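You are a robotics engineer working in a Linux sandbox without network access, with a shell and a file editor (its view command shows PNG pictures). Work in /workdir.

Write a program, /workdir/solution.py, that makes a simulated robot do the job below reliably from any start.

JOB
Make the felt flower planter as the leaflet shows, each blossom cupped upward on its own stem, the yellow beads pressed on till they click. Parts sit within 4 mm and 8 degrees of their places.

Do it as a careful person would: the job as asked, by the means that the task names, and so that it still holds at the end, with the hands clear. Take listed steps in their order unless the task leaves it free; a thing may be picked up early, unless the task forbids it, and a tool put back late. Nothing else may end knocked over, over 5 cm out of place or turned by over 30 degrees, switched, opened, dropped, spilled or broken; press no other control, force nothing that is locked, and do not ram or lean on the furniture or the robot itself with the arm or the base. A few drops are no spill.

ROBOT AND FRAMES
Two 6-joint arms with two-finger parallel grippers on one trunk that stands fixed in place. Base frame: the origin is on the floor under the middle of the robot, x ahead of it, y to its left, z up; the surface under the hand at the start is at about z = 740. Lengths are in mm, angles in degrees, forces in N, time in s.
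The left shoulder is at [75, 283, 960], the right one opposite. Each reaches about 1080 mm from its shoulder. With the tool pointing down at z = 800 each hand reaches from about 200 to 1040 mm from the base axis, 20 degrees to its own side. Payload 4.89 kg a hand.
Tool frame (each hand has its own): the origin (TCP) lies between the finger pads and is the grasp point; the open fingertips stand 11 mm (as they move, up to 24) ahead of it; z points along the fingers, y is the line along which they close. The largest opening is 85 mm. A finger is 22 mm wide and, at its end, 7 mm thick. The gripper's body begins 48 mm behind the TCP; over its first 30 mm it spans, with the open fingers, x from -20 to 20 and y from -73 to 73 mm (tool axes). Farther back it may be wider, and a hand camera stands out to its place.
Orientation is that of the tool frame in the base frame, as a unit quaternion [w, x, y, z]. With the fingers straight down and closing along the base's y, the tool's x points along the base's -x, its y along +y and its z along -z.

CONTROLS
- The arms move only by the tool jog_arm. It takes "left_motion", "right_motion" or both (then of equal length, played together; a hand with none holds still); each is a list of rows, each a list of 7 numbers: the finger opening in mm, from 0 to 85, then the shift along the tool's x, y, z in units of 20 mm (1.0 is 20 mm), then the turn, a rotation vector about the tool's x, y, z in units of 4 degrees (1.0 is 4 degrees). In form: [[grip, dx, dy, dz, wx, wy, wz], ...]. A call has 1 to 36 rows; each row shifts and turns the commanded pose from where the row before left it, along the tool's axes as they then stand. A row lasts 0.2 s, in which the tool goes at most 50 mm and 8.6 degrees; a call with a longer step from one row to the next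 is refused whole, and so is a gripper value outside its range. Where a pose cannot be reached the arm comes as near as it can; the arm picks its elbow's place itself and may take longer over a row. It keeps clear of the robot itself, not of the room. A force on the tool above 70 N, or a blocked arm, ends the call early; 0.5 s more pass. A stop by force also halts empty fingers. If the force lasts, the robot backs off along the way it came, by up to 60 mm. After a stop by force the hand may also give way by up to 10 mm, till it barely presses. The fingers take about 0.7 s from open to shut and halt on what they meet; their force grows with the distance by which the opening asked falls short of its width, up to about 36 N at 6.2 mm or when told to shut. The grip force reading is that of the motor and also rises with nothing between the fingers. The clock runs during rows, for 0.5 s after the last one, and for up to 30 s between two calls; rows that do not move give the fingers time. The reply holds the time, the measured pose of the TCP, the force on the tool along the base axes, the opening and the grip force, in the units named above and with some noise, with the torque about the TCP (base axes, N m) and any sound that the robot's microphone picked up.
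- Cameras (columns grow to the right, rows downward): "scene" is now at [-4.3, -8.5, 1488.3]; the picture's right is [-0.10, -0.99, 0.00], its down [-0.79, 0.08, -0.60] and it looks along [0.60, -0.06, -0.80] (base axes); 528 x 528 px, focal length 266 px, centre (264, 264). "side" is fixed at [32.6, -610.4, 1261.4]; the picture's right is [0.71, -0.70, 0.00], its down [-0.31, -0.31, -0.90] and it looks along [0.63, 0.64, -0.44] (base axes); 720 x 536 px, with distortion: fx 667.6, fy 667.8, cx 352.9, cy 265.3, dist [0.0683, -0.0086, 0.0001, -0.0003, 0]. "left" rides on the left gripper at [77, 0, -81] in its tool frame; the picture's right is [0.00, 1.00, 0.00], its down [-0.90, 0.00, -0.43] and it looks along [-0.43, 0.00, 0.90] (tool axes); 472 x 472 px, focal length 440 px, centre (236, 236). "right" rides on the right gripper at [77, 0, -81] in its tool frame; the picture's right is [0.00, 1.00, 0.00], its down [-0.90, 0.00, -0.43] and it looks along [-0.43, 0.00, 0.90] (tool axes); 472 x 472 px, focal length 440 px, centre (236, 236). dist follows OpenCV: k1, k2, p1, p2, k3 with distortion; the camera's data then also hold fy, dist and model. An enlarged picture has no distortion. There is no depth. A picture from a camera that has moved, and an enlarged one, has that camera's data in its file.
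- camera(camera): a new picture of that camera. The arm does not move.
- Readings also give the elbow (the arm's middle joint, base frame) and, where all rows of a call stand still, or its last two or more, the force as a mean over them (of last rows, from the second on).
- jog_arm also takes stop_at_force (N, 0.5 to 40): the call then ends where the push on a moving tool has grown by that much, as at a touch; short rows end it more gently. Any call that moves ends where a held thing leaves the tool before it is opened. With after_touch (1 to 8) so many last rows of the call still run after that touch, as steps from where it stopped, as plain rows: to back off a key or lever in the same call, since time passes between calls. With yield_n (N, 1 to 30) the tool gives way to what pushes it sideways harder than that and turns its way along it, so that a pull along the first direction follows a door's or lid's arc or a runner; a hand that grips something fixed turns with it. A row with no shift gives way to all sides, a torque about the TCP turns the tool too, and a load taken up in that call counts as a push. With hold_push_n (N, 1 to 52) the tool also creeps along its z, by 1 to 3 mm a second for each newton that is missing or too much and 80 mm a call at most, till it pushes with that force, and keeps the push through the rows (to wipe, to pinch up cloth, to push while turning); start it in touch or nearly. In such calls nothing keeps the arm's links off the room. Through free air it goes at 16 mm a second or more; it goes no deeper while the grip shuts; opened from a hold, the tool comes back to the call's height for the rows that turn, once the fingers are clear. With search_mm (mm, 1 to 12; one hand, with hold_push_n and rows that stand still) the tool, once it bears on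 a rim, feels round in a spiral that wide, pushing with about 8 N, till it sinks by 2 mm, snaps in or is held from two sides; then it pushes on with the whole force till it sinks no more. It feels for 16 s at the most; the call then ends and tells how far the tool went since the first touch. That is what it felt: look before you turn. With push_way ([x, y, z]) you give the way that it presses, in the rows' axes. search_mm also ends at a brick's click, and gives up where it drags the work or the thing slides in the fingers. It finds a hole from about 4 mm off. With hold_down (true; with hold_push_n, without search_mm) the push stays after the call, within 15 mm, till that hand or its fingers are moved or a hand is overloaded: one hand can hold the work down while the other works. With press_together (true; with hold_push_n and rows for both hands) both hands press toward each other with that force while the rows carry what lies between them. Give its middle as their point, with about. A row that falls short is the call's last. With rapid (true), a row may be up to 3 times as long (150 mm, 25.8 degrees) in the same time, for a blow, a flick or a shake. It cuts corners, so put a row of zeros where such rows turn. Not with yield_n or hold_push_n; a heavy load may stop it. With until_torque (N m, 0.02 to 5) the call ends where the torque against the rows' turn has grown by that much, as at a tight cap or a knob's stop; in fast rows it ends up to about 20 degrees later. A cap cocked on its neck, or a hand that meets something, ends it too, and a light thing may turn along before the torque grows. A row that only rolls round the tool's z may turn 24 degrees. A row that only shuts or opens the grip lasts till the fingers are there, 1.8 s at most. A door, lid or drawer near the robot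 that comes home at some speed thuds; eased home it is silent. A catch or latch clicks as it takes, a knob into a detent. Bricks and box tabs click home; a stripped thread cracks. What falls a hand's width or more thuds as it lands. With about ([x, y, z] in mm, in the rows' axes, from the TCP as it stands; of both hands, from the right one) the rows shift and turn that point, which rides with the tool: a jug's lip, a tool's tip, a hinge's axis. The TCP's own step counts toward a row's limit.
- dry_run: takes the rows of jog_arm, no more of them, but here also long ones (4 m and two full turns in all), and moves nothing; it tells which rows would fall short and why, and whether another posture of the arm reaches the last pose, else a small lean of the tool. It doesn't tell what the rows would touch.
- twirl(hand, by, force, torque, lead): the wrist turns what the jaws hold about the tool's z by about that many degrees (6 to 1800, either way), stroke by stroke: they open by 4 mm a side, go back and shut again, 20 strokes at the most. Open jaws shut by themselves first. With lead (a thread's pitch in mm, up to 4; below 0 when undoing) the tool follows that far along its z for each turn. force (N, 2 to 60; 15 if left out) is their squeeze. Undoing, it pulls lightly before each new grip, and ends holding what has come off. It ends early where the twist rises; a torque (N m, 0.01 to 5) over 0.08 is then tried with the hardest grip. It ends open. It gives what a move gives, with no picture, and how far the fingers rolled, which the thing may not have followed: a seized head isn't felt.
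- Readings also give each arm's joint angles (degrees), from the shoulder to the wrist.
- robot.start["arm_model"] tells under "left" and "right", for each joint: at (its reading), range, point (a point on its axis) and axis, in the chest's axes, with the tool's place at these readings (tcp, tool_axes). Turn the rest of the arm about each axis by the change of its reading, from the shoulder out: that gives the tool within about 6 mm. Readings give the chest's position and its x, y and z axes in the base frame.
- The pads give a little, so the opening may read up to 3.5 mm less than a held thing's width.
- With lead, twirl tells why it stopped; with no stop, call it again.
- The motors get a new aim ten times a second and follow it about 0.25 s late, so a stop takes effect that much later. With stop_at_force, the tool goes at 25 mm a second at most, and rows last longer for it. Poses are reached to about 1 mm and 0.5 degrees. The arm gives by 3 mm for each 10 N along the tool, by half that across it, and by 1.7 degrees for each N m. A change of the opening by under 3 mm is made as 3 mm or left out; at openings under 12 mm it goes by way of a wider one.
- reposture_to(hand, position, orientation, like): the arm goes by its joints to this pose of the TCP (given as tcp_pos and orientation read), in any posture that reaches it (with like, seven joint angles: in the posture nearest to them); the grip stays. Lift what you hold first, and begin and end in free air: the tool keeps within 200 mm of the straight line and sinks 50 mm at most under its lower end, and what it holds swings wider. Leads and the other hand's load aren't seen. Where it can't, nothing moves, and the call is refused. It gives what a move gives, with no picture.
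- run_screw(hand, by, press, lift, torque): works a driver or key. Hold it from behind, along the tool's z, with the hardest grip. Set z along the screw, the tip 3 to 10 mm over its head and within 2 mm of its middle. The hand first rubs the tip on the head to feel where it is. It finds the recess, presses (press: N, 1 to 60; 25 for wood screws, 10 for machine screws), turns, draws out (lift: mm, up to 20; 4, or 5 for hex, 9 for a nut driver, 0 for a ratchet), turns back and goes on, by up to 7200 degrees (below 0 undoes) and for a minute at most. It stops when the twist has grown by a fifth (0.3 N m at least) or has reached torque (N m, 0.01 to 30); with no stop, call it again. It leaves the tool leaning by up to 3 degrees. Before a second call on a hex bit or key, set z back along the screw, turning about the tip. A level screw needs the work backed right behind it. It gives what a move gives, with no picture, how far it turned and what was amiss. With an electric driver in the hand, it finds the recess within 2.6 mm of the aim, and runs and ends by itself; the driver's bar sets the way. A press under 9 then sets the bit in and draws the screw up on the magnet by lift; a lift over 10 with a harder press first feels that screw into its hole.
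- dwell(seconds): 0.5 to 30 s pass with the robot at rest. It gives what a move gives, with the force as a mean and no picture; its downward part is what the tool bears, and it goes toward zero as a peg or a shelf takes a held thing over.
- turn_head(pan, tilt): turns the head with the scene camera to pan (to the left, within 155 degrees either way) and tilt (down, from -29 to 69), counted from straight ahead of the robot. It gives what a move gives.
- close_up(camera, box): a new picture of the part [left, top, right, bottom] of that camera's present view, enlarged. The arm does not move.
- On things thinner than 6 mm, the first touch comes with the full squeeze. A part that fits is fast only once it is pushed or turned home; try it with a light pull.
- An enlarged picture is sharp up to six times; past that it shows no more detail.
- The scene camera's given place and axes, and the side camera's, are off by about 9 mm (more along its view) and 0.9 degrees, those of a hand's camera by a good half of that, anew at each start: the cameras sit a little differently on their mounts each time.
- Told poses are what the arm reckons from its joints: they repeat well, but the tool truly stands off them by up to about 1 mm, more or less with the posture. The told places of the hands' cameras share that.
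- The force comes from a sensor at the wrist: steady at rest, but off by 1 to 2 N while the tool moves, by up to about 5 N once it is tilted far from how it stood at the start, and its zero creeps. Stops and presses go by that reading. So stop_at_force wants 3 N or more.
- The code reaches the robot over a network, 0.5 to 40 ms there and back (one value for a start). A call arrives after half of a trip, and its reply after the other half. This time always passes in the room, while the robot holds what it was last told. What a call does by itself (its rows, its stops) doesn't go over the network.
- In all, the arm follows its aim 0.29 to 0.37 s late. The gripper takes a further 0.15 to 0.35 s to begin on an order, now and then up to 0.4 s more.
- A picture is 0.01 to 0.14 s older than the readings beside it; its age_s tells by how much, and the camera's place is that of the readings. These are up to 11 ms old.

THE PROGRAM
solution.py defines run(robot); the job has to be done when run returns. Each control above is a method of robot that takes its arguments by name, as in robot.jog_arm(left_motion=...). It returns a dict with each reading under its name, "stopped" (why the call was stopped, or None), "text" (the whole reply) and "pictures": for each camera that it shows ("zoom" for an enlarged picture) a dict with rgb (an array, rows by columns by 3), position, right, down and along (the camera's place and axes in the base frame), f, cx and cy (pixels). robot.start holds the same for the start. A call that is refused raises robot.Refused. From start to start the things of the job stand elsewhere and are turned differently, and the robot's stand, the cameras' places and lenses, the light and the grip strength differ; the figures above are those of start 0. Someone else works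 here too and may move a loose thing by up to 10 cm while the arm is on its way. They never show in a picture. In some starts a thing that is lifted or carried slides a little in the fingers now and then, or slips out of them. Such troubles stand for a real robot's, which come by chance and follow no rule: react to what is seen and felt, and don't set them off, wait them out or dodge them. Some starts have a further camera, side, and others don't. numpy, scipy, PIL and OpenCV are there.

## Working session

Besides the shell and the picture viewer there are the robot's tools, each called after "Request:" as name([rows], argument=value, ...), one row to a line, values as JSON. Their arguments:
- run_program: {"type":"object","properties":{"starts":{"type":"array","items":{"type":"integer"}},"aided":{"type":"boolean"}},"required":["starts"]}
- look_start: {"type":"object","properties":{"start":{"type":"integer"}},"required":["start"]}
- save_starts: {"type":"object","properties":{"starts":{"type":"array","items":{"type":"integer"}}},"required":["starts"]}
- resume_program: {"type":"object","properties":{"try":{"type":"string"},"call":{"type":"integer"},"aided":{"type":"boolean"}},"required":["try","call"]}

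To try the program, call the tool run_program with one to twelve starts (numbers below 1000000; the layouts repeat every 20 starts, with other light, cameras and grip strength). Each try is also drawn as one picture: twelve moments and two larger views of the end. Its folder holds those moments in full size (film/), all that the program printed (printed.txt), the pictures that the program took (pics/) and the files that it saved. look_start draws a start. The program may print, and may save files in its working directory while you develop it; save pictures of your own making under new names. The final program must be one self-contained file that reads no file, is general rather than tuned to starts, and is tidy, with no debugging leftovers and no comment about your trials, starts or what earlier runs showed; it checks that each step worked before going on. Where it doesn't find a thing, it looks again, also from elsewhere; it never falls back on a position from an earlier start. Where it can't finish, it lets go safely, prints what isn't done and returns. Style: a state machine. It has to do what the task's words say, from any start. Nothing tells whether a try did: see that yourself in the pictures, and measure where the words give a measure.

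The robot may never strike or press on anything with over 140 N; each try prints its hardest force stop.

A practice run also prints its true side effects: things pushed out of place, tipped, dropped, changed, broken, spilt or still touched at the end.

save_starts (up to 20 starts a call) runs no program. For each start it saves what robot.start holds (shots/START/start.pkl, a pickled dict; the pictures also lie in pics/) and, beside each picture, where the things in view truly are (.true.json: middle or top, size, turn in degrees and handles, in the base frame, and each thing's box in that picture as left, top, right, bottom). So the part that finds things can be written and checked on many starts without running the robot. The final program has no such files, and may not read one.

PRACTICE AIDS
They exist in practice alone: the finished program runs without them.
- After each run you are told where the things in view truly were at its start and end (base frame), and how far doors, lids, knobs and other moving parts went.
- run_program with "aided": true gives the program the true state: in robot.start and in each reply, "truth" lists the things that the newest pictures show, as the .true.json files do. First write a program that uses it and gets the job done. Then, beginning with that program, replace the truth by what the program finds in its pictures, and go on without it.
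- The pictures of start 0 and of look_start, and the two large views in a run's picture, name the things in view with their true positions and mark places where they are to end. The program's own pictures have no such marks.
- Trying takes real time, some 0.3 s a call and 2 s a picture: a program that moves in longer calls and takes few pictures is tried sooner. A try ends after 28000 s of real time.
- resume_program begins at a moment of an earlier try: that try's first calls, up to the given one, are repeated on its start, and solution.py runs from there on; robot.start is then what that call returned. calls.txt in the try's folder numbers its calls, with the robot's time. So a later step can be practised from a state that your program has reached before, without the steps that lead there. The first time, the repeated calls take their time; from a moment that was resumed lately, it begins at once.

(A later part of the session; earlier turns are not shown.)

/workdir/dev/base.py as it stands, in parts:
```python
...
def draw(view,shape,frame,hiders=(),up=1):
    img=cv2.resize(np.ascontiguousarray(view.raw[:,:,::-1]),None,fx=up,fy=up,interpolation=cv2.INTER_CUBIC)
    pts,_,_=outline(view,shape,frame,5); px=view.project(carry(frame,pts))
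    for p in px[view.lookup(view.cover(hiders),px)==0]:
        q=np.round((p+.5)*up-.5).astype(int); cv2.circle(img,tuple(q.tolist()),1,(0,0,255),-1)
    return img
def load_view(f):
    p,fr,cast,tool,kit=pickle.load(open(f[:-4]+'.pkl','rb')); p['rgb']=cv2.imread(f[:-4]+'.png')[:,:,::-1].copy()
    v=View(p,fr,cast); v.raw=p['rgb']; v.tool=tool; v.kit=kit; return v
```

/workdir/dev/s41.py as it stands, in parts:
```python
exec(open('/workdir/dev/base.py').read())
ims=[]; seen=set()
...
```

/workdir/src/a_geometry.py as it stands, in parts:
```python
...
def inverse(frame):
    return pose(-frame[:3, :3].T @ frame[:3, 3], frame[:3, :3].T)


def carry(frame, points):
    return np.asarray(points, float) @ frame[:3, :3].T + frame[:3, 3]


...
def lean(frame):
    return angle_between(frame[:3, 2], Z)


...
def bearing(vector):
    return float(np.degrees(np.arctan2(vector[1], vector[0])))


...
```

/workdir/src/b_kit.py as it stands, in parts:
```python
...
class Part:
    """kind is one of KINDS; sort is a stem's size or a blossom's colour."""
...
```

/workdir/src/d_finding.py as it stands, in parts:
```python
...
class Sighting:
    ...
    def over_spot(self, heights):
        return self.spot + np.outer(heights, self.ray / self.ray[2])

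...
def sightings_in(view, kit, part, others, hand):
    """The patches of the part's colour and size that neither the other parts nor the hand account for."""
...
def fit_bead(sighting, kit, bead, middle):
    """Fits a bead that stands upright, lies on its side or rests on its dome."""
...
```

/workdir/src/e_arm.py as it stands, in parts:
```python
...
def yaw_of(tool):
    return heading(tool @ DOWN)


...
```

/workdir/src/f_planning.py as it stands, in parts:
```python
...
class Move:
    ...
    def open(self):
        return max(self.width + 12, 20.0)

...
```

View /workdir/dev/m.png

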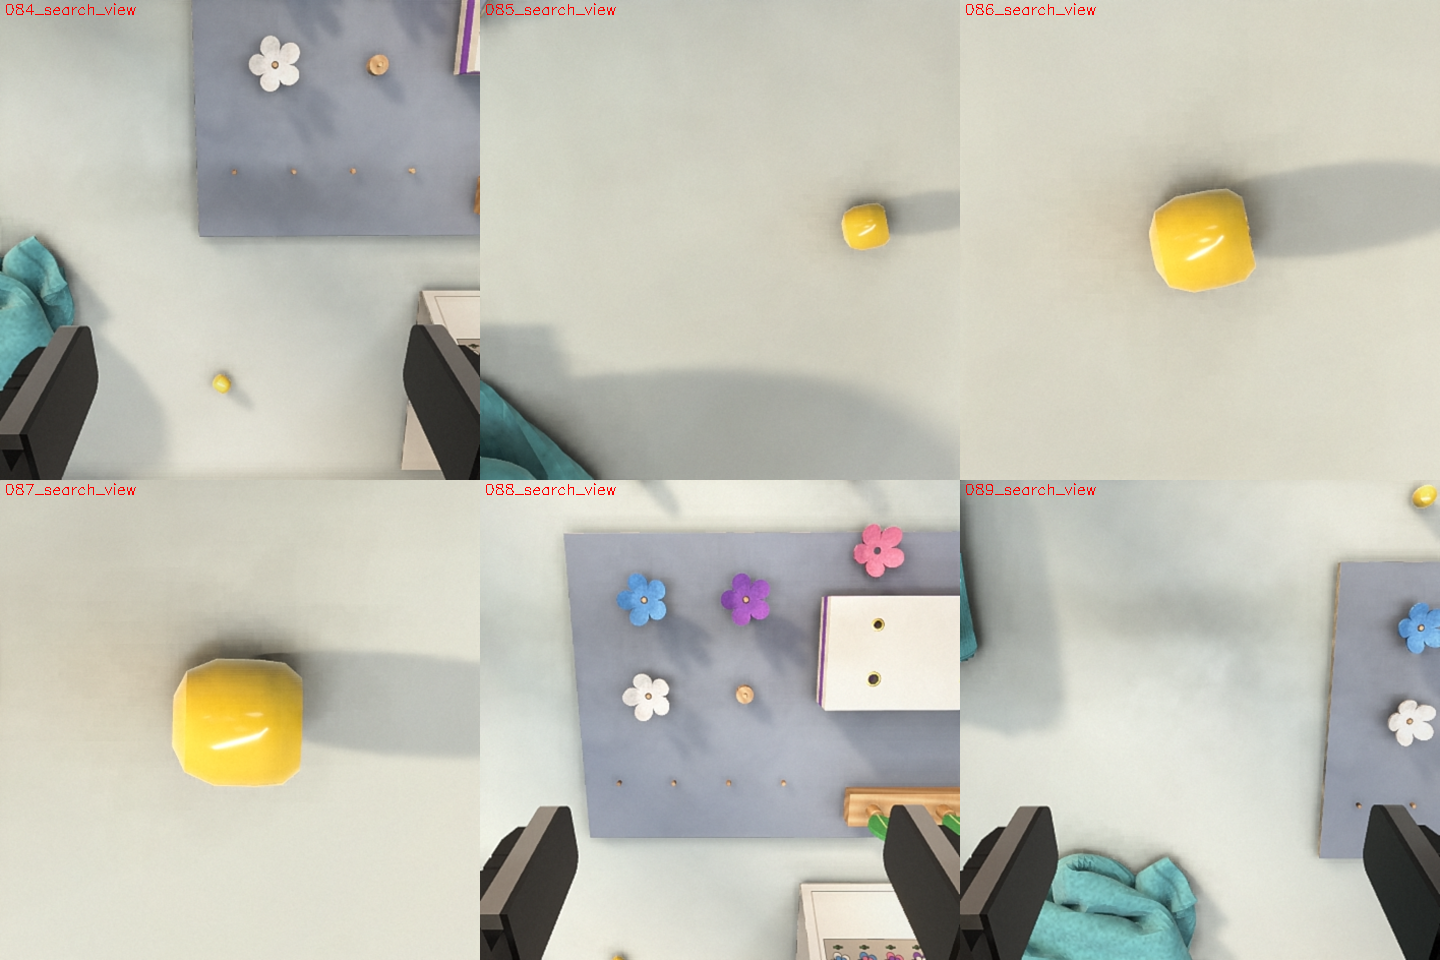

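```bash
cd /workdir; grep -n "" runs/029_start5/log.txt | sed -n '/ 298.1 /,/ 312/p' | head -20 | cut -c1-200; cat src/d_finding.py | sed -n '150,274p'; cat dev/dbg.py
```

```text
198:  298.1       r 2  [ 730.1 -456.6  851.4] yaw -41.1 tilt 23.3 open 22.1 gf 0.0 F [-1.0, 0.7, -1.4] 
199:  298.1 SEARCH bead of flower 3 cpu 64
200:  300.6       r 9  [ 692.  -451.4 1016.7] yaw -0.1 tilt 9.9 open 85.1 gf 0.0 F [-0.4, 0.4, -0.1] 
201:  300.6    examine bead of flower 3 [ 872.25 -472.52  740.12] area 155
202:  303.4       r 10  [ 800.5 -408.  1029.3] yaw -54.8 tilt 0.2 open 85.1 gf 0.0 F [-0.5, 0.7, 0.1] 
203:  308.5       r 5  [ 800.5 -409.9  928.2] yaw -41.0 tilt 11.9 open 85.1 gf 0.1 F [-0.2, 0.0, 1.7] 
204:  308.5    -> False
205:  311.1       r 9  [ 578.8 -366.5 1016.5] yaw 0.1 tilt 10.1 open 85.1 gf 0.1 F [-0.8, 0.1, -0.7] 
206:  313.2       r 7  [ 557.1 -595.5 1016.4] yaw 0.1 tilt 10.1 open 85.1 gf 0.0 F [-0.7, -0.2, 0.0] 
207:  315.7       r 9  [ 378.9 -365.  1015.9] yaw 0.1 tilt 10.1 open 85.1 gf 0.0 F [-0.7, 0.2, 0.2] 
208:  317.8       r 7  [ 378.3 -595.6 1016.9] yaw 0.0 tilt 10.0 open 85.1 gf 0.1 F [-1.5, 0.1, -0.2] 
209:  321.3       r 14  [ 581.9 -116.2 1016.1] yaw -0.0 tilt 10.1 open 85.1 gf 0.1 F [-1.0, 0.5, -0.5] 
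210:  323.4       r 7  [ 380.1 -115.2 1016.4] yaw 0.0 tilt 10.0 open 85.1 gf 0.0 F [0.2, 0.2, -0.2] 
211:  326.0       r 9  [ 561.   113.7 1016.1] yaw 0.0 tilt 10.0 open 85.1 gf 0.1 F [-0.6, 0.2, -0.5] 
212:  327.9       r 6  [ 380.7  114.7 1017.4] yaw 0.0 tilt 10.0 open 85.1 gf 0.1 F [-0.1, 0.2, -0.4] 
213:  332.2       r 18  [ 417.7 -539.7  998.5] yaw -0.3 tilt 0.3 open 85.1 gf 0.2 F [-0.4, -0.2, 0.6] 
214:  334.5       l 8  [ 556.39  328.85 1025.67] yaw -0.1 tilt 9.9 open 85.1 gf 0.1 F [-0.3, 0.7, -0.6] 
215:  336.8       l 8  [ 420.29  539.51 1000.37] yaw -0.1 tilt 0.4 open 85.1 gf 0.1 F [0.6, -1.0, -0.4] 
216:  340.5       r 15  [ 724.2 -466.3 1019. ] yaw 90.2 tilt 15.0 open 85.1 gf 0.0 F [0.1, -0.3, 0.5] 
217:  340.5    examine bead of flower 3 [ 869.93 -471.6   740.12] area 157

def settled(kit, part, frame):
    """The frame moved up or down till the part rests on what is under it, if it nearly does."""
    gap = heights(kit, carry(frame, part.shape.points)).min()
    return shift(z=-gap) @ frame if abs(gap) < 3.5 else frame


def disc(size):
    return cv2.getStructuringElement(cv2.MORPH_ELLIPSE, (int(size) | 1,) * 2)


def among_curves(view, scale, ignored):
    """Marks what lies among curved edges, which is all that shows of white felt on the planter or the table."""
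    down, right = np.gradient(cv2.GaussianBlur(np.sqrt(view.rgb.mean(2) + 10), (0, 0), max(0.35 * scale, 0.6)))
    slope, doubled = np.hypot(down, right) * scale, 2 * np.arctan2(down, right)
    edges = (slope - cv2.blur(slope, (int(6 * scale) + 1,) * 2) > max(0.025, 2.5 * np.median(slope))) & ~ignored
    total, cos, sin = (cv2.GaussianBlur(np.float32(edges * factor), (0, 0), 6 * scale)
                       for factor in (1, np.cos(doubled), np.sin(doubled)))
    curved = np.uint8(edges & (np.hypot(cos, sin) < 0.8 * total))
    return cv2.morphologyEx(curved, cv2.MORPH_CLOSE, disc(24 * scale)) > 0


class Sighting:
    """A patch in a view, with the ray through its middle and the spot where that ray ends."""

    def __init__(self, view, kit, patch):
        self.view, self.patch = view, patch
        self.spot = on_support(view, kit, np.argwhere(patch).mean(0)[::-1])
        self.ray = unit(self.spot - place(view.frame))
        self.area = patch.sum() * (view.depth(self.spot) / view.focal) ** 2
        self.hiders = []

    def over_spot(self, heights):
        return self.spot + np.outer(heights, self.ray / self.ray[2])

    def misses(self, point):
        return length(np.cross(point - self.spot, self.ray))


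def sightings_in(view, kit, part, others, hand):
    """The patches of the part's colour and size that neither the other parts nor the hand account for."""
    scale = view.focal / view.depth(view.on_level(view.centre, kit[2, 3]))
    white = part.colour == 'white'
    known = hand + [piece for other in others if white or other.colour == part.colour for piece in other.pieces()]
    if white or part.kind == 'bead':
        known += [carry(kit, points) for points in [corners(*LABEL)] + [ring(6) + hole for hole in HOLES]]
    ignored = cv2.dilate(view.cover(known), disc(4 * scale)) > 0
    mask = (view.mask(part.colour) > 0.4) & ~ignored & (among_curves(view, scale, ignored) if white else True)
    mask = cv2.morphologyEx(np.uint8(mask), cv2.MORPH_OPEN, disc((9 if white else 5 if part.blossom else 2) * scale))
    count, labels = cv2.connectedComponents(cv2.dilate(mask, disc(14 * scale)) if part.colour == 'green' else mask)
    found = [Sighting(view, kit, (labels == label) & (mask > 0)) for label in range(1, count)]
    return [each for each in found if 0.15 < each.area / FACE_AREAS[part.kind] < 5]


def crossing(*sightings):
    """The point nearest to the sightings' rays."""
    planes = [np.eye(3) - np.outer(each.ray, each.ray) + 1e-5 * np.eye(3) for each in sightings]
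    return np.linalg.solve(sum(planes), sum(plane @ each.spot for plane, each in zip(planes, sightings)))


def match_patches(sightings, part):
    """The poses in which the part covers its patches best, found by random steps that get shorter."""
    pieces = [piece for piece, colour in zip(part.shape.pieces, part.shape.colours) if colour != 'wood']
    pivot = part.shape.middle if part.kind != 'leaf' else pieces[0].mean(0)
    coarse = [(each.view.thinned(4), each.patch[::4, ::4], each.hiders) for each in sightings]
    coarse = [(view, patch, ~patch & (view.cover(hiders) == 0)) for view, patch, hiders in coarse]

    def overlap(frame):
        placed = [carry(frame, piece - pivot) for piece in pieces]
        covers = ((view.cover(placed) > 0, patch, ground) for view, patch, ground in coarse)
        return sum((cover & patch).sum() / (patch.sum() + (cover & ground).sum() + 1)
                   for cover, patch, ground in covers)

    def climb(frame):
        best = overlap(frame)
        for size in np.geomspace(4, 0.6, 160):
            trial = pose(RANDOM.normal(0, size, 3)) @ frame @ turn(RANDOM.normal(0, size * 150 / part.shape.size, 3))
            best, frame = max((best, frame), (overlap(trial), trial), key=lambda pair: pair[0])
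        return frame

    starts = [pose(crossing(*sightings), axes) for axes in Rotation.from_quat(RANDOM.normal(size=(900, 4))).as_matrix()]
    found = sorted(map(climb, sorted(starts, key=overlap)[-7:]), key=overlap)[-3:]
    return [frame @ turn(X * flip) @ pose(-pivot) for frame in found for flip in (0, 180)]


def fit_loose(sightings, kit, part):
    """Fits a leaf, a stem or a blossom that may lie any way round."""
    sights, spread = [(each.view, each.hiders) for each in sightings], (3, 3, 3, 8, 8, 8)
    priors = match_patches(sightings, part)
    if part.pegged:
        holes = [kit @ pose(foot) for foot in [*HOLDERS['leaf'], *HOLDERS['stem'], *(HOLES - Z * part.travel)]]
        priors += sorted(holes, key=lambda frame: length((place(frame) - crossing(*sightings))[:2]))[:2]
    if part.colour == 'white':
        priors += [part.posed(crossing(*sightings), yaw, slope) for slope in (0, 180) for yaw in range(0, 72, 18)]
    best = max((fit_shape(sights, part.shape, prior, spread, reach=5) for prior in priors), key=lambda fit: fit.share)
    return fit_shape(sights, part.shape, best.frame, spread, reach=2)


def fit_bead(sighting, kit, bead, middle):
    """Fits a bead that stands upright, lies on its side or rests on its dome."""
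    sights, best = [(sighting.view, sighting.hiders)], Fit(None)
    over_supports = np.unique(heights(kit, middle + ring(6)).round(1))
    for slope, step, tilt in BEAD_ATTITUDES:
        gaps = over_supports + carry(bead.posed((0, 0, 0), 0, slope), bead.shape.points)[:, 2].min()
        spots = [middle - gap * sighting.ray / sighting.ray[2] for gap in gaps if abs(gap) < 6.5] or [middle]
        fits = [fit_shape(sights, bead.shape, bead.posed(at, yaw, slope), (3, 3, 0.1, tilt, tilt, 10), reach=3)
                for at in spots for yaw in range(0, 360, step)]
        fits = [fit for fit in fits if not slope or lean(fit.frame) > 14]
        best = max([best] + fits, key=lambda fit: fit.contrast)
        if best.contrast > 0.75:
            break
    return best


def hole_down(view, frame):
    """The bead's frame with its foot at the end with the dark hole, or None if neither end shows well."""
    facing = unit(place(view.frame) - carry(frame, Z * BEAD_HEIGHT / 2)) @ frame[:3, 2]
    if abs(facing) < 0.45:
        return None
    end = BEAD_HEIGHT * (facing > 0)
    middle, rim = (np.median(view.lookup(view.rgb[..., 1], view.project(carry(frame, ring(radius, end)))))
                   for radius in (1.5, 4.5))
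    return frame @ shift(z=BEAD_HEIGHT) @ turn(Y * 180) if (middle < 0.8 * rim) == (facing > 0) else frame




# ---- development only ----
import os, time as _time, pickle as _pickle
np.set_printoptions(suppress=True, precision=2, linewidth=200)
_log = open('log.txt', 'w')
_J = {}
def L(*a):
    t = _J['t'] if 't' in _J else 0
    print(f'{t:7.1f}', *a, file=_log, flush=True)
_n = [0]
_fit = fit_shape
def fit_shape(sights, shape, prior, spread, pivot=None, axes=None, reach=4.0):
    r = _fit(sights, shape, prior, spread, pivot, axes, reach)
    if _J.get('state') == 'calibrate':
        return r
    if _J.get('state') == 'search' and not _J.get('all'):
        return r
    view, hiders = sights[0]
    _n[0] += 1
    name = f"{_n[0]:03d}_{_J.get('state')}"
    img = np.ascontiguousarray(view.raw[:, :, ::-1]).copy()
    for fr, col in ((prior, (0, 0, 255)), (r.frame, (0, 255, 255))):
        pts, _, _ = outline(view, shape, fr, 5)
        hid = view.cover(hiders)
        px = view.project(carry(fr, pts))
        for p in px[view.lookup(hid, px) == 0] if len(px) else []:
            img[int(round(p[1])), int(round(p[0]))] = col
            if col[1]: cv2.circle(img, (int(round(p[0])), int(round(p[1]))), 1, col, -1)
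    cv2.putText(img, f'{r.share:.2f} {r.count}', (4, 460), 0, 0.6, (255, 255, 0), 2)
    cv2.imwrite(name + '.jpg', img, [1, 85])
    if KEEP or not r.good:
        _pickle.dump(dict(views=[(dict(rgb=cv2.imencode('.png', v.raw)[1], f=v.focal, cx=v.centre[0] + .5, cy=v.centre[1] + .5), v.frame, v.cast, h) for v, h in sights],
                          shape=(shape.pieces, shape.colours, shape.marks), prior=prior, spread=spread, pivot=pivot, axes=axes, reach=reach), open(name + '.pkl', 'wb'))
    A = np.eye(3) if axes is None else axes
    c = shape.middle if pivot is None else pivot
    L('   fit', name, f'share {r.share:.2f} n {r.count}', 'd', A.T @ (carry(r.frame, c) - carry(prior, c)), 'rot', A.T @ rotation_vector(r.frame @ inverse(prior)), 'at', carry(r.frame, shape.middle))
    return r
KEEP = True
_vinit = View.__init__
def _vi(self, picture, frame, cast):
    _vinit(self, picture, frame, cast); self.raw = np.array(picture['rgb'])
View.__init__ = _vi
_look = Arm.look
def _lk(self, points=None, margin=6.0):
    v = _look(self, points, margin)
    if points is None or _J.get('state') == 'search':
        _n[0] += 1
        name = f"{_n[0]:03d}_{_J.get('state')}_view"
        cv2.imwrite(name + '.png', v.raw[:, :, ::-1])
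        _pickle.dump((dict(f=v.focal, cx=v.centre[0] + .5, cy=v.centre[1] + .5), v.frame, v.cast, self.tool, _J['job'].kit), open(name + '.pkl', 'wb'))
    return v
Arm.look = _lk
_jog = Arm.jog
def _jg(self, rows, **o):
    s = _jog(self, rows, **o)
    r = self.reply; _J['t'] = r['time']
    extra = [l for l in r['text'].split('\n') if not l.startswith(('left', 'right', 'chest', 'head', 'time', 'truth')) and l.strip()]
    L(f'      {self.name[0]} {len(rows)} {o or ""}', place(self.tool), f'yaw {yaw_of(self.tool):.1f} tilt {180 - lean(self.tool):.1f} open {self.opening} gf', r[self.name + '_finger_force'], 'F', r[self.name + '_force'], extra or '')
    return s
Arm.jog = _jg
_sm = solve_mount
def solve_mount(shots, mount, kit):
    r = _sm(shots, mount, kit)
    L('   mount', place(inverse(mount) @ r[0]), rotation_vector(inverse(mount) @ r[0]), 'kit', place(r[1]), heading(r[1]), 'rms', r[2], [len(s[2]) for s in shots])
    return r
def _wrap(name):
    f = getattr(Job, name)
    def g(self):
        _J['state'] = name; _J['job'] = self
        L(name.upper(), self.part or '', f'cpu {_time.process_time():.0f}')
        if name in ('locate', 'search', 'set_down', 'recover'):
            _n[0] += 1
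            idx = lambda p: None if p is None else self.parts.index(p)
            _pickle.dump(dict(kit=self.kit, part=idx(self.part), tries={idx(k): v for k, v in self.tries.items()}, foot=self.leaflet.foot if self.leaflet else None, end=self.leaflet.end if self.leaflet else None,
                              arms=[dict(name=a.name, mount=a.mount, bias=a.bias, grip=a.grip, cast=a.cast, aim=a.aim, hold=a.hold, width=a.width, load=idx(a.load)) for a in self.arms],
                              parts=[(p.frame, p.rests, p.last_seen, p.done, p.clicked) for p in self.parts]), open(f'{_n[0]:03d}_{name}.job', 'wb'))
        if 'STOP' in globals() and STOP(self, name):
            return State.END
        try:
            return f(self)
        except Exception as e:
            L('   !!!', repr(e))
            raise
    setattr(Job, name, g)
for _s in State:
    if _s is not State.END: _wrap(_s.name.lower())
_ex = Job.examine
def _exm(self, part, first):
    L('   examine', part, first.spot, f'area {first.area:.0f}')
    r = _ex(self, part, first)
    L('   ->', r, *((part.middle(), 'axis', part.frame[:3, 2]) if r else ()))
    return r
Job.examine = _exm
_fl = fit_loose
def fit_loose(sightings, kit, part):
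    r = _fl(sightings, kit, part)
    ims = []
    for s in sightings:
        img = np.ascontiguousarray(s.view.raw[:, :, ::-1]).copy()
        for p in s.view.project(carry(r.frame, outline(s.view, part.shape, r.frame, 5)[0])):
            cv2.circle(img, (int(round(p[0])), int(round(p[1]))), 1, (0, 0, 255), -1)
        ims.append(img)
    _n[0] += 1
    cv2.imwrite(f'{_n[0]:03d}_loose.jpg', np.hstack(ims), [1, 85])
    L(f'   loose {_n[0]:03d} share {r.share:.2f} n {r.count}')
    return r
_mp = Job.make_plan
def _mkp(self, part):
    p = _mp(self, part)
    if p is None:
        L('   no plan for', part)
        return p
    put = p.goal @ inverse(p.move.hold)
    L(f'   plan {part}: {p.arm.name} home {p.move.home} width {p.move.width:.1f} cost {p.cost:.1f} pick yaw {yaw_of(p.pick):.0f} tilt {180 - lean(p.pick):.0f} put yaw {yaw_of(put):.0f} tilt {180 - lean(put):.0f} lean {lean(p.source):.0f}->{lean(p.goal):.0f} foot {self.leaflet.foot} end {self.leaflet.end}')
    return p
Job.make_plan = _mkp
_nt = Job.feel
def _fl2(self):
    before = self.arm.hold.copy()
    r = _nt(self)
    L('   felt: foot moved by', self.arm.tool[:3, :3] @ (place(self.arm.hold) - place(before)), 'turned', rotation_vector(self.arm.hold @ inverse(before)))
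    return r
Job.feel = _fl2
```

```bash
cd /workdir; cat dev/base.py | head -30; sed -n 1,285p src/c_vision.py
```

```text
import sys,pickle,glob,json,time
for _f in sorted(glob.glob('/workdir/src/*.py')): exec(compile(open(_f).read(),_f,'exec'))
np.set_printoptions(suppress=True,precision=2,linewidth=170)
def truth(i):
    t=json.load(open(f'/workdir/shots/{i}/pics/000_scene.true.json')); t=[x for x in t.values() if isinstance(x,list)][0]
    return np.array([e for e in t if e['name']=='large pink blossom'][0]['centre'])-[608,241,764]+[555,-50,783.3]
def told(c): return pose(c['position'],np.c_[c['right'],c['down'],c['along']])
def load_fit(f):
    d=pickle.load(open(f,'rb')); sights=[]
    for p,fr,cast,h in d['views']:
        p=dict(p); p['rgb']=cv2.imdecode(p['rgb'],1); v=View(p,fr,cast); v.raw=p['rgb']; sights.append((v,h))
    d['sights']=sights; d['shape']=Shape(*d['shape']); return d
def refit(d,shape=None,**kw):
    a=dict(prior=d['prior'],spread=d['spread'],pivot=d['pivot'],axes=d['axes'],reach=d['reach']); a.update(kw)
    shape=shape or d['shape']
    r=fit_shape(d['sights'],shape,**a)
    A=np.eye(3) if a['axes'] is None else a['axes']; c=shape.middle if a['pivot'] is None else a['pivot']
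    return r,A.T@(carry(r.frame,c)-carry(a['prior'],c)),A.T@rotation_vector(r.frame@inverse(a['prior']))
def draw(view,shape,frame,hiders=(),up=1):
    img=cv2.resize(np.ascontiguousarray(view.raw[:,:,::-1]),None,fx=up,fy=up,interpolation=cv2.INTER_CUBIC)
    pts,_,_=outline(view,shape,frame,5); px=view.project(carry(frame,pts))
    for p in px[view.lookup(view.cover(hiders),px)==0]:
        q=np.round((p+.5)*up-.5).astype(int); cv2.circle(img,tuple(q.tolist()),1,(0,0,255),-1)
    return img
def load_view(f):
    p,fr,cast,tool,kit=pickle.load(open(f[:-4]+'.pkl','rb')); p['rgb']=cv2.imread(f[:-4]+'.png')[:,:,::-1].copy()
    v=View(p,fr,cast); v.raw=p['rgb']; v.tool=tool; v.kit=kit; return v
# ---------------------------------------------------------------------------------------------
# Pictures
# ---------------------------------------------------------------------------------------------

# Colours as (log red/green, log blue/green) once the light's cast is taken out.
HUES = {'pink': (0.62, 0.28), 'purple': (0.72, 0.98), 'blue': (-0.68, 0.40),
        'green': (-0.75, -0.58), 'yellow': (0.22, -1.25), 'wood': (0.27, -0.36)}


def light_cast(rgb):
    """The colour of the brighter neutral surfaces in a picture."""
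    pixels = rgb.reshape(-1, 3).astype(float)
    pixels = pixels[pixels.max(1) < 250]
    bright = pixels[pixels.sum(1) >= np.percentile(pixels.sum(1), 60)]
    cast = np.median(bright / bright[:, 1:2].clip(1), axis=0)
    return cast.astype(np.float32)


def likeness(rgb, colour, cast):
    """How much each pixel looks like the colour, from 0 to 1."""
    logs = np.log(rgb / cast + 6.0)
    u, v = logs[..., 0] - logs[..., 1], logs[..., 2] - logs[..., 1]
    if colour == 'white':
        neutral = np.clip(2.0 - np.hypot(u, 1.3 * (v + 0.02)) / 0.09, 0, 1)
        return neutral * np.clip((rgb[..., 1] - 60) / 30, 0, 1)
    if colour == 'greenish':
        return np.clip(0.35 - np.maximum(u, v) / 0.06, 0, 1)
    a, b = HUES[colour]
    along = (u * a + v * b) / (a * a + b * b)
    off = np.abs(np.degrees(np.arctan2(u * b - v * a, u * a + v * b)))
    return np.clip((along - 0.25) / 0.3, 0, 1) * np.clip((23 - off) / 8, 0, 1)


def told_frame(picture):
    return pose(picture['position'], np.c_[picture['right'], picture['down'], picture['along']])


class View:
    """A picture and the pose of its camera, whose axes are right, down and along."""

    def __init__(self, picture, frame, cast):
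        self.rgb = cv2.GaussianBlur(np.ascontiguousarray(picture['rgb'], np.float32), (0, 0), 0.8)
        self.frame, self.cast = frame, cast
        self.focal = picture['f']
        self.centre = np.array([picture['cx'], picture['cy']]) - 0.5
        self.size = np.array(self.rgb.shape[1::-1])

    def thinned(self, step):
        """The view with only every so many pixels."""
        cx, cy = self.centre / step + 0.5
        picture = {'rgb': self.rgb[::step, ::step], 'f': self.focal / step, 'cx': cx, 'cy': cy}
        return View(picture, self.frame, self.cast)

    def depth(self, points):
        return (np.asarray(points) - self.frame[:3, 3]) @ self.frame[:3, 2]

    def project(self, points):
        local = (np.asarray(points) - self.frame[:3, 3]) @ self.frame[:3, :3]
        return self.centre + self.focal * local[..., :2] / np.maximum(local[..., 2:], 5.0)

    def on_level(self, pixels, z):
        slopes = (np.asarray(pixels, float) - self.centre) / self.focal
        rays = slopes @ self.frame[:3, :2].T + self.frame[:3, 2]
        return self.frame[:3, 3] + rays * (z - self.frame[2, 3]) / np.minimum(rays[..., 2:], -1e-3)

    def shows(self, pixels, margin=0):
        return np.all((pixels >= margin) & (pixels <= self.size - 1 - margin), axis=-1)

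    def box(self, points, margin):
        """A square part of the picture that shows the points with a margin (mm) round them."""
        pixels = self.project(points).clip(0, self.size)
        low, high = pixels.min(0), pixels.max(0)
        half = (high - low).max() / 2 + margin * self.focal / max(self.depth(points).mean(), 50)
        half = int(np.clip(half, self.size.min() / 12 + 1, self.size.min() / 2))
        u, v = np.clip(np.round((low + high) / 2), half, self.size - half).astype(int).tolist()
        return [u - half, v - half, u + half, v + half]

    @staticmethod
    def sample(pixels, picture):
        return cv2.remap(picture, pixels.astype(np.float32), None, cv2.INTER_LINEAR)

    def mask(self, colour):
        return likeness(self.rgb, colour, self.cast).astype(np.float32)

    def cover(self, pieces):
        """Marks the pixels that these convex pieces cover."""
        covered = np.zeros(self.rgb.shape[:2], np.uint8)
        for piece in pieces:
            hull = cv2.convexHull(self.project(piece).clip(-3e4, 3e4).astype(np.float32))
            cv2.fillConvexPoly(covered, np.round(hull * 16).astype(np.int32), 1, shift=4)
        return covered

    def lookup(self, picture, pixels):
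        column, row = np.moveaxis(np.clip(np.round(pixels).astype(int), 0, self.size - 1), -1, 0)
        return picture[row, column]


# ---------------------------------------------------------------------------------------------
# Fitting a shape's outline to a picture
# ---------------------------------------------------------------------------------------------

def hull_points(view, piece, frame, spacing):
    """Evenly spaced points on a convex piece's silhouette, and their outward normals in the picture."""
    pixels = view.project(carry(frame, piece))
    hull = cv2.convexHull(pixels.astype(np.float32), returnPoints=False)[:, 0]
    ends = np.roll(hull, -1)
    edges = pixels[ends] - pixels[hull]
    lengths = np.linalg.norm(edges, axis=1) + 1e-9
    travelled = np.r_[0, np.cumsum(lengths)]
    stops = np.linspace(0, travelled[-1], int(np.clip(travelled[-1] / spacing, 8, 300)), endpoint=False)
    edge = np.searchsorted(travelled, stops, side='right') - 1
    share = ((stops - travelled[edge]) / lengths[edge])[:, None]
    points = piece[hull[edge]] * (1 - share) + piece[ends[edge]] * share
    return points, edges[edge, ::-1] * (1, -1) / lengths[edge, None]


def outline(view, shape, frame, spacing):
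    """Points on a shape's silhouette and marks, with their normals and colours."""
    covered = view.cover([carry(frame, piece) for piece in shape.pieces])
    to_camera = unit(carry(inverse(frame), place(view.frame)))
    marks = [(mark, 'mark') for mark, facing in shape.marks if facing @ to_camera > 0.2]
    found = []
    for piece, colour in [*zip(shape.pieces, shape.colours), *marks]:
        points, normals = hull_points(view, piece, frame, spacing)
        pixels = view.project(carry(frame, points))
        keep = view.shows(pixels, 3) & ((view.lookup(covered, pixels + 2.0 * normals) == 0) | (colour == 'mark'))
        found.append((points[keep], normals[keep], np.full(keep.sum(), colour, 'U8')))
    return [np.concatenate(column) for column in zip(*found)]


class EdgeLines:
    """Short lines across a shape's outline in one view, scored for where its edge may lie."""

    STEP = 0.5

    def __init__(self, view, shape, frame, reach, hiders):
        self.view = view
        self.scale = view.focal / view.depth(carry(frame, shape.middle))
        points, normals, colours = outline(view, shape, frame, max(2.0, 0.5 * self.scale))
        pixels = view.project(carry(frame, points))
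        hidden = cv2.dilate(view.cover(hiders), np.ones((5, 5), np.uint8))
        free = view.lookup(hidden, pixels) == 0
        self.points, self.normals, self.pixels = points[free], normals[free], pixels[free]
        count = int(np.ceil((reach * self.scale + 4) / self.STEP))
        self.offsets = np.arange(-count, count + 1) * self.STEP
        if len(self.points):
            self.score(colours[free], hidden)

    def score(self, colours, hidden):
        pixels = self.pixels[:, None] + self.normals[:, None] * self.offsets[None, :, None]
        profile = self.view.sample(pixels, self.view.rgb)
        inside = np.zeros(profile.shape[:2])
        for colour in set(colours):
            lines = profile[colours == colour]
            if colour == 'brass':
                blue = lines[..., 2]
                inside[colours == colour] = np.clip((0.9 - blue / blue.max(1, keepdims=True).clip(1)) / 0.25, 0, 1)
            elif colour != 'mark':
                inside[colours == colour] = likeness(lines, colour, self.view.cast)
        near = sum(np.roll(inside, k, 1) - np.roll(inside, -k, 1) for k in (3, 5, 7)) / 3
        floor = np.where(np.isin(colours, ('white', 'mark')), 0.4, 0.08)[:, None]
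        slope = np.linalg.norm(np.gradient(np.sqrt(profile + 10), axis=1), axis=2) / self.STEP
        self.scores = np.tanh(slope / 1.2) * np.maximum(near, floor) * (slope > 0.12)
        self.scores *= (self.view.lookup(hidden, pixels) == 0) & self.view.shows(pixels, 1)
        self.scores[:, :7] = self.scores[:, -7:] = 0
        self.slope = slope

    def travel(self, frame):
        """How far the pose moves each line's point along its line, in pixels."""
        return ((self.view.project(carry(frame, self.points)) - self.pixels) * self.normals).sum(1)

    def support(self, frame, slack):
        """The sum of the best scores within slack (mm) of the pose."""
        span = int(slack * self.scale / self.STEP) + 1
        index = np.round((self.travel(frame) - self.offsets[0]) / self.STEP).astype(int)
        index = (index[:, None] + np.arange(-span, span + 1)).clip(0, len(self.offsets) - 1)
        return np.take_along_axis(self.scores, index, 1).max(1).sum()

    def edges(self, frame, width):
        """The best edge on each line within about width (mm) of the pose, its score and its slope."""
        away = (self.offsets - self.travel(frame)[:, None]) / max(width * self.scale, 1.2)
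        before, after = np.roll(self.slope, 1, 1), np.roll(self.slope, -1, 1)
        peaks = self.scores * ((self.slope >= before) & (self.slope > after))
        best = np.argmax(peaks * np.exp(-0.5 * away ** 2), axis=1)
        at = np.arange(len(best)), best
        bend = np.minimum(before[at] - 2 * self.slope[at] + after[at], -1e-6)
        fine = np.clip(0.5 * (before[at] - after[at]) / bend, -0.5, 0.5)
        return self.offsets[best] + fine * self.STEP, peaks[at], self.slope[at]


@dataclass
class Fit:
    """share is the part of the outline that lies on an edge; contrast weighs that by how clear the edges are."""

    frame: np.ndarray
    share: float = 0.0
    contrast: float = 0.0
    count: int = 0

    @property
    def good(self):
        return self.share > 0.55 and self.count >= 18


def fit_shape(sights, shape, prior, spread, pivot=None, axes=None, reach=4.0):
    """Fits a pose to the shape's outline in (view, pieces that hide it) pairs.

    spread holds how far the pose may be from the prior: three shifts along the axes and three turns
    about them, round the shape's point pivot.
    """
    centre = carry(prior, shape.middle if pivot is None else pivot)
    axes = np.eye(3) if axes is None else axes
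    shifts, turns = axes * spread[:3], axes * spread[3:]
    about_centre = pose(-centre) @ prior

    def posed(change):
        return pose(centre + shifts @ change[:3]) @ turn(turns @ change[3:]) @ about_centre

    change = np.zeros(6)
    for stage, width in enumerate((reach / 2, reach / 4, 0.5, 0.25)):
        groups = [EdgeLines(view, shape, posed(change), 2 * width + 0.5, hiders) for view, hiders in sights]
        groups = [group for group in groups if len(group.points)]
        if sum(len(group.points) for group in groups) < 12:
            return Fit(prior)
        if stage == 0:
            change = best_slide(groups, posed, shifts, reach)
            width = min(width, 1.2)
        for narrowing in (1.0, 0.8, 0.6):
            change = refine(groups, posed, change, width * narrowing)
    hits, contrasts = [], []
    for group in groups:
        found, strength, slope = group.edges(posed(change), 0.3)
        miss = (found - group.travel(posed(change))) / max(0.3 * group.scale, 0.9)
        hits.append(np.exp(-0.5 * miss ** 2) * (strength > 0.04))
        contrasts.append(hits[-1] * np.tanh((slope / 0.45) ** 2))
    hits = np.concatenate(hits)
    return Fit(posed(change), hits.mean(), np.concatenate(contrasts).mean(), len(hits))


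def ending_at_foot(view, frames, across):
    """Of a stem's poses as it swings toward the camera, the one whose foot lies where the green ends, if that shows."""
    ends = view.project([carry(frame, Z * 1.5) + 4 * np.cross(frame[:3, 2], across) for frame in frames])
    green = np.cumsum(view.lookup(view.mask('greenish'), ends) * view.shows(ends) - 0.5)
    best = np.argmax(green - np.minimum.accumulate(green))
    return [frames[best]] if view.shows(ends[best], 6) else []


def foot_pixel(view, shape, frame, hiders):
    """Where a shape's foot shows, from its lowest piece alone: felt that is squashed changes its length."""
    lowest = np.argmin([piece[:, 2].min() for piece in shape.pieces])
    others = [carry(frame, piece) for k, piece in enumerate(shape.pieces) if k != lowest]
    foot = Shape([shape.pieces[lowest]], [shape.colours[lowest]])
    fit = fit_shape([(view, hiders + others)], foot, frame, (1, 1, 3, 0, 0, 0), axes=frame[:3, :3], reach=3)
    return view.project(place(fit.frame))


def best_slide(groups, posed, shifts, reach):
    """Tries shifts across the first view and keeps the one that meets the most edges."""
    ways = np.linalg.pinv(groups[0].view.frame[:3, :2].T @ shifts)
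    steps = np.linspace(-reach, reach, 17)
    slides = [np.r_[ways @ step, 0, 0, 0] for step in itertools.product(steps, steps)]
    total = sum(len(group.points) for group in groups)

    def worth(slide):
        frame = posed(slide)
        return sum(group.support(frame, reach / 16) for group in groups) / total - 0.004 * slide @ slide

    return max(slides, key=worth)


def refine(groups, posed, change, width):
    """One robust Gauss-Newton step toward the nearest edges."""
    frames = [posed(change)] + [posed(change + 0.01 * step) for step in np.eye(6)]
    normal, pull = np.eye(6), -change
    for group in groups:
        found, strength, _ = group.edges(frames[0], width)
        travels = np.array([group.travel(frame) for frame in frames])
        slopes, miss = (travels[1:] - travels[0]) / 0.01, found - travels[0]
        noise = max(0.2 * group.scale, 0.6)
        weight = np.minimum(strength / 0.4, 1) / (1 + (miss / max(width * group.scale, 0.7)) ** 2) ** 2 / noise ** 2
        normal = normal + (slopes * weight) @ slopes.T
        pull = pull + (slopes * weight) @ miss
    return change + np.linalg.solve(normal, pull)
```

```bash
cd /workdir; cat src/b_kit.py; sed -n 1,30p src/d_finding.py
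```

```text
# ---------------------------------------------------------------------------------------------
# The kit. Its frame lies in the middle of the planter's top, with x away from the bow.
# ---------------------------------------------------------------------------------------------

# The leaflet's flowers from left to right: stem, large blossom, small blossom.
FLOWERS = (('short', 'purple', 'white'), ('long', 'pink', 'purple'),
           ('short', 'blue', 'pink'), ('long', 'white', 'blue'))
KINDS = ('leaf', 'stem', 'large', 'small', 'bead')
BLOSSOM_COLOURS = ('pink', 'purple', 'blue', 'white')

COLUMNS = (105.0, 35.0, -35.0, -105.0)
LEAF_ROW, STEM_ROW = -22.0, 18.0
HOLES = np.array([(x, y, 0.0) for x in (LEAF_ROW, STEM_ROW) for y in COLUMNS])
EYELET_RADII = (5.0,) * 4 + (6.0,) * 4
TABLE_TOP, BOARD_TOP, RACK_TOP, STAND_TOP = -43.0, -34.0, -18.0, -24.8

# Boxes (low corner, high corner), the highest first: planter, two racks, board, table.
FIXTURES = np.array([((-42.5, -140, -60), (42.5, 140, 0)),
                     ((120, -110, -60), (150, 110, RACK_TOP)),
                     ((120, 149, -60), (150, 327, RACK_TOP)),
                     ((-90, -340, -60), (170, 340, BOARD_TOP)),
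                     ((-900, -1500, -200), (900, 1500, TABLE_TOP))], float)
LABEL = (-88, 186, BOARD_TOP), (-68, 335, BOARD_TOP)
# The leaflet leans back behind the board; its foot is given from the nearest to the farthest it may stand.
LEAFLET_FEET, LEAFLET_SLOPE, LEAFLET_WIDTH, LEAFLET_HEIGHT = (188.0, 197.0, 208.0, 225.0), 20.0, 405.0, 280.0
# To the right of the leaflet the table is used as far as this x and y.
NOOK = 340.0, -420.0

# Where the board holds the parts' feet.
HOLDERS = {'leaf': [(135, y, -32.0) for y in (90, 30, -30, -90)],
           'stem': [(135, y, BOARD_TOP) for y in (310, 262, 214, 166)],
           'large': [(x, y, STAND_TOP) for x in (53, -35) for y in (293, 205)],
           'small': [(x, y, STAND_TOP) for x in (35, -40) for y in (-200, -278)]}
BEAD_PEGS = [(114, y, BOARD_TOP) for y in (-165, -213, -261, -309)]

LEAF_DEPTH, STEM_DEPTH, PIN, FELT = 14.0, 20.0, 16.0, 3.0
STEM_LENGTHS = {'short': 105.0, 'long': 140.0}
# The radius at which the petals' middles lie, a petal's radius, and the cup's curvature and rise.
PETALS = {'large': (18.4, 10.65, 0.0075, 0.8), 'small': (12.3, 7.15, 0.0238, -0.3)}
BLADE = ((26, 3.8), (30, 7.3), (35, 10.3), (40, 11.9), (45, 12.4), (50, 11.6), (55, 10.0), (60, 7.4),
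         (65, 4.3), (71, 0.4))
BEAD_HEIGHT, BEAD_RADIUS = 14.5, 7.5
# How far a part may slide down in the fingers before it leaves them.
SLIDES = {'leaf': 24, 'stem': 18, 'large': 4, 'small': 4, 'bead': 7}
FACE_AREAS = {'leaf': 750, 'stem': 1100, 'large': 2050, 'small': 930, 'bead': 200}


@dataclass
class Leaflet:
    """foot is the x of its lower edge, and end the y from which on the table to its right is free."""

    foot: float = LEAFLET_FEET[0]
    end: float = NOOK[1]

    def points(self, y, height):
        return np.stack(np.broadcast_arrays(self.foot + height * np.tan(np.radians(LEAFLET_SLOPE)), y,
                                            TABLE_TOP + height), axis=-1)

    def gap(self, points):
        """How far points in the kit's frame keep before it, over it or in the nook beside it."""
        x, y, z = np.transpose(points)
        height, slope = z - TABLE_TOP, np.radians(LEAFLET_SLOPE)
        before = (self.foot - x) * np.cos(slope) + height * np.sin(slope)
        beside = np.min([self.end - y, NOOK[0] - x, y - NOOK[1]], axis=0)
        return np.max([before, height - LEAFLET_HEIGHT, beside], axis=0).min()


class Shape:
    """Convex pieces with their colours, and marks: rings that show as edges, with the way they face."""

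    def __init__(self, pieces, colours, marks=()):
        self.pieces, self.colours, self.marks = pieces, colours, list(marks)
        heights = np.vstack(pieces)[:, 2]
        self.middle = Z * (heights.min() + heights.max()) / 2
        self.top, self.size = heights.max(), np.ptp(np.vstack(pieces), axis=0).max()
        self.points = np.vstack([piece[::2] for piece in pieces] + [np.outer(np.arange(0, self.top, 5), Z)])


def leaf_shape(sunk=False):
    blade = np.array([(x, side * half, z) for x in (-2, 2) for side in (-1, 1) for z, half in BLADE], float)
    collar = lathe((LEAF_DEPTH, 6), (25.2, 6), (26, 5.2))
    peg = lathe((0, 2), (1.5, 3), (LEAF_DEPTH, 3))
    return Shape([blade] if sunk else [blade, collar, peg], ['green', 'wood', 'wood'])


def stem_shape(size, seen_from=0.0):
    """Seen at a slant, a stem has a sheen that leaves it only greenish."""
    top = STEM_LENGTHS[size]
    seat = top - PIN
    pin = lathe((max(seat, seen_from), 2.5), (top - 2.5, 2.5), (top, 1.5))
    if seen_from > seat:
        return Shape([pin], ['greenish'])
    foot = ((seen_from, 4),) if seen_from else ((0, 3), (1.5, 4))
    shaft, head = lathe(*foot, (seat - 20, 4)), lathe((seat - 20, 4), (seat - 12, 8), (seat, 8))
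    return Shape([shaft, head, pin], ['greenish'] * 3)


def blossom_shape(kind, colour):
    middle, radius, curve, rise = PETALS[kind]
    pieces = [lathe((1, 0.7 * middle), (FELT, 0.7 * middle))]
    for k in range(5):
        rim = carry(turn(Z * (72 * k - 90)), ring(radius) + X * middle)
        rim[:, 2] = rise + curve * (rim ** 2).sum(1)
        pieces.append(np.vstack([rim, rim + Z * FELT]))
    return Shape(pieces, [colour] * 6, [(ring(3.0, FELT + 0.3), Z), (ring(3.0), -Z)])


def bead_shape():
    """Its foot is the flat end with the chamfered hole; the other end is domed."""
    body = lathe((0, 5.5), (2.7, BEAD_RADIUS), (9.5, BEAD_RADIUS), (13.5, 6), (BEAD_HEIGHT, 2))
    return Shape([body], ['yellow'], [(ring(6, 13.5), Z), (ring(5.5), -Z), (ring(3.5), -Z)])


def eyelet_shape(number):
    return Shape([ring(EYELET_RADII[number])], ['brass'])


@dataclass(eq=False)
class Part:
    """kind is one of KINDS; sort is a stem's size or a blossom's colour."""

    kind: str
    sort: str
    column: int
    frame: np.ndarray = None
    rests: str = 'loose'        # in its 'holder', 'loose', in the 'hand', or 'fitted' to the planter
    last_seen: np.ndarray = None
    clicked: bool = False
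    done: bool = False

    def __post_init__(self):
        self.shape = self.seen_shape(free=True)

    def __str__(self):
        noun = 'blossom' if self.blossom else ''
        words = (self.kind, self.sort, noun) if self.blossom else (self.sort, self.kind)
        return ' '.join(filter(None, words)) + f' of flower {self.column + 1}'

    @property
    def blossom(self):
        return self.kind in PETALS

    @property
    def pegged(self):
        """Whether its foot goes into a hole."""
        return self.kind in ('leaf', 'stem')

    @property
    def colour(self):
        return self.sort if self.blossom else 'yellow' if self.kind == 'bead' else 'green'

    @property
    def period(self):
        """The turn about its axis after which the part looks the same; 0 for a round one."""
        return 72.0 if self.blossom else 180.0 if self.kind == 'leaf' else 0.0

    def seen_shape(self, free=False):
        """The shape without what is sunk in a hole."""
        sunk = not free and self.rests in ('holder', 'fitted')
        if self.kind == 'leaf':
            return leaf_shape(sunk)
        if self.kind == 'stem':
            return stem_shape(self.sort, sunk * (STEM_DEPTH if self.rests == 'fitted' else RACK_TOP - BOARD_TOP))
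        return blossom_shape(self.kind, self.sort) if self.blossom else bead_shape()

    def held_shapes(self, way, ratio):
        """How it may look in fingers that close along way. A leaf is squashed to about the ratio."""
        if self.kind != 'leaf':
            return [self.shape]
        edge_on = int(abs(way[0]) > 0.8)
        pieces, colours = self.shape.pieces[edge_on:], self.shape.colours[edge_on:]
        return [Shape([piece - np.outer(piece @ way, way) * (1 - left) for piece in pieces], colours)
                for left in np.clip(ratio, 0.63, 0.95) + np.array([0, -0.05, 0.05])]

    @property
    def goal(self):
        """Where the part's foot belongs, in the kit's frame."""
        y = COLUMNS[self.column]
        if self.kind == 'leaf':
            return shift(LEAF_ROW, y, -LEAF_DEPTH)
        if self.kind == 'stem':
            return shift(STEM_ROW, y, -STEM_DEPTH)
        return shift(STEM_ROW, y, STEM_LENGTHS[FLOWERS[self.column][0]] - STEM_DEPTH - self.travel)

    @property
    def travel(self):
        """How far the part goes from where it first meets its hole or pin till it is home."""
        return {'leaf': LEAF_DEPTH, 'stem': STEM_DEPTH, 'large': PIN, 'small': PIN - FELT,
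                'bead': PIN - 2 * FELT}[self.kind]

    def bears(self, other):
        """Whether the other part belongs on top of this one."""
        return self.column == other.column and self.kind != 'leaf' and KINDS.index(self.kind) < KINDS.index(other.kind)

    def points(self):
        return carry(self.frame, self.shape.points)

    def pieces(self):
        return [carry(self.frame, piece) for piece in self.shape.pieces]

    def gap_to(self, other):
        return cKDTree(self.points()).query(other.points())[0].min()

    def middle(self):
        return carry(self.frame, self.shape.middle)

    def posed(self, middle, yaw, slope):
        return leaning(middle, yaw, slope) @ pose(-self.shape.middle)

    def lose(self):
        self.last_seen = self.last_seen if self.frame is None else self.middle()
        self.frame, self.rests = None, 'loose'


def parts_in_order():
    """The parts in the leaflet's order; within a step the low flowers come first."""
    columns = sorted(range(4), key=lambda column: STEM_LENGTHS[FLOWERS[column][0]])
    return ([Part('leaf', '', column) for column in range(4)]
            + [Part(kind, FLOWERS[column][k], column) for k, kind in enumerate(KINDS[1:4]) for column in columns]
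            + [Part('bead', '', column) for column in columns])


# ---------------------------------------------------------------------------------------------
# Finding the kit and calibrating a hand camera on the planter's holes
# ---------------------------------------------------------------------------------------------

def match_kit(view, around, span, cell):
    """The kit's pose that best explains the green and bright colours in the head's picture."""
    xs, ys = (np.arange(-half, half, cell) for half in np.add(span, 420))
    vivid = np.maximum.reduce([view.mask(colour) for colour in ('pink', 'purple', 'blue')])
    clues = ((vivid, STAND_TOP + 7, 9, HOLDERS['large'] + HOLDERS['small']),
             (view.mask('green'), 18, 4, HOLDERS['leaf'] + HOLDERS['stem']),
             (view.mask('purple'), -17, 3, [(-42.5, y, 0) for y in (-125, -70, 70, 125)]))
    maps = []
    for mask, z, blur, spots in clues:
        grid = np.stack(np.broadcast_arrays(xs[:, None], ys[None], z), axis=-1) + around
        level = view.sample(view.project(grid), mask)
        peaks = cv2.GaussianBlur(level, (0, 0), blur / cell) - cv2.GaussianBlur(level, (0, 0), 4 * blur / cell)
        maps.append((peaks, np.array(spots, float)))
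    edge, size = int(420 / cell), (2 * np.array(span) / cell).astype(int)
    best = (-np.inf, None)
    for yaw in np.arange(-45, 45.1, cell / 4):
        total = np.zeros(size, np.float32)
        for peaks, spots in maps:
            for i, j in np.round(carry(turn(Z * yaw), spots)[:, :2] / cell).astype(int) + edge:
                total += peaks[i:i + size[0], j:j + size[1]]
        i, j = np.unravel_index(total.argmax(), size)
        best = max(best, (total[i, j], pose(around + (xs[i + edge], ys[j + edge], 0)) @ turn(Z * yaw)),
                   key=lambda pair: pair[0])
    return best[1] if best[0] > 2.0 else None
```

```bash
cd /workdir; grep -n "BEAD_ATTITUDES" -A2 src/d_finding.py | head -8; cat > dev/x1.py <<'E'
exec(open('/workdir/dev/base.py').read())
import re
bead=Part('bead','',0)
ims=[]
files=sorted(glob.glob('runs/029_start5/*_search_view.png'), key=lambda f:int(f.split('/')[-1].split('_')[0]))
n=0
for f in files:
    k=int(f.split('/')[-1].split('_')[0])
    if k<85: continue
    v=load_view(f)
    if v.focal<1500: continue
    ss=sightings_in(v,v.kit,bead,[],[])
    if not ss: continue
    s=max(ss,key=lambda s:s.area)
    middle=s.over_spot([7.5])[0]
    t=time.time(); fit=fit_bead(s,v.kit,bead,middle)
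    if fit.frame is None: continue
    print(k, f'f {v.focal:.0f} yaw {yaw_of(v.tool):.0f} tilt {180-lean(v.tool):.0f}', carry(inverse(v.kit),s.spot), f'share {fit.share:.2f} contrast {fit.contrast:.2f} lean {lean(fit.frame):.0f} bearing {bearing(fit.frame[:3,2]):.0f}', f'{time.time()-t:.1f}s')
    im=draw(v,bead.shape,fit.frame); cv2.putText(im,str(k),(5,30),0,1,(0,0,255),2); ims.append(cv2.resize(im,(360,360)))
    n+=1
    if n>=12: break
cv2.imwrite('dev/m.png',np.vstack([np.hstack(ims[i:i+4]) for i in range(0,12,4)]))
E
python3 dev/x1.py
```

```text
126:BEAD_ATTITUDES = ((0, 360, 0), (90, 20, 0), (145, 30, 8), (172, 120, 8), (118, 30, 8), (55, 30, 12), (25, 60, 12))
127-
128-
--
252:    for slope, step, tilt in BEAD_ATTITUDES:
253-        gaps = over_supports + carry(bead.posed((0, 0, 0), 0, slope), bead.shape.points)[:, 2].min()
254-        spots = [middle - gap * sighting.ray / sighting.ray[2] for gap in gaps if abs(gap) < 6.5] or [middle]
86 f 2594 yaw -55 tilt 0 [ 315.58 -324.72  -43.  ] share 0.86 contrast 0.84 lean 94 bearing -135 2.1s
87 f 2594 yaw -41 tilt 12 [ 318.03 -326.22  -43.  ] share 0.82 contrast 0.79 lean 90 bearing -132 0.9s
100 f 2594 yaw -55 tilt 0 [ 315.77 -324.84  -43.  ] share 0.84 contrast 0.82 lean 91 bearing -135 2.2s
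113 f 1701 yaw 0 tilt 5 [ 318.28 -322.08  -43.  ] share 0.81 contrast 0.75 lean 90 bearing -133 2.8s
115 f 2594 yaw -55 tilt 0 [ 315.5  -325.02  -43.  ] share 0.78 contrast 0.76 lean 95 bearing -137 2.0s
118 f 2594 yaw -55 tilt 0 [ 316.19 -325.29  -43.  ] share 0.77 contrast 0.74 lean 98 bearing -134 3.2s
130 f 2594 yaw -55 tilt 0 [ 315.72 -325.02  -43.  ] share 0.80 contrast 0.79 lean 114 bearing 139 2.2s
144 f 2594 yaw -55 tilt 0 [ 315.66 -324.59  -43.  ] share 0.81 contrast 0.79 lean 94 bearing -134 2.2s
147 f 2594 yaw 55 tilt 0 [ 316.06 -319.48  -43.  ] share 0.88 contrast 0.80 lean 90 bearing -133 0.9s
158 f 2594 yaw -55 tilt 0 [ 315.48 -324.37  -43.  ] share 0.79 contrast 0.78 lean 91 bearing -135 2.2s
172 f 2594 yaw -55 tilt 0 [ 315.67 -325.43  -43.  ] share 0.83 contrast 0.82 lean 97 bearing -135 2.4s
175 f 2594 yaw 75 tilt 0 [ 314.64 -319.17  -43.  ] share 0.83 contrast 0.74 lean 90 bearing -132 3.2s
```

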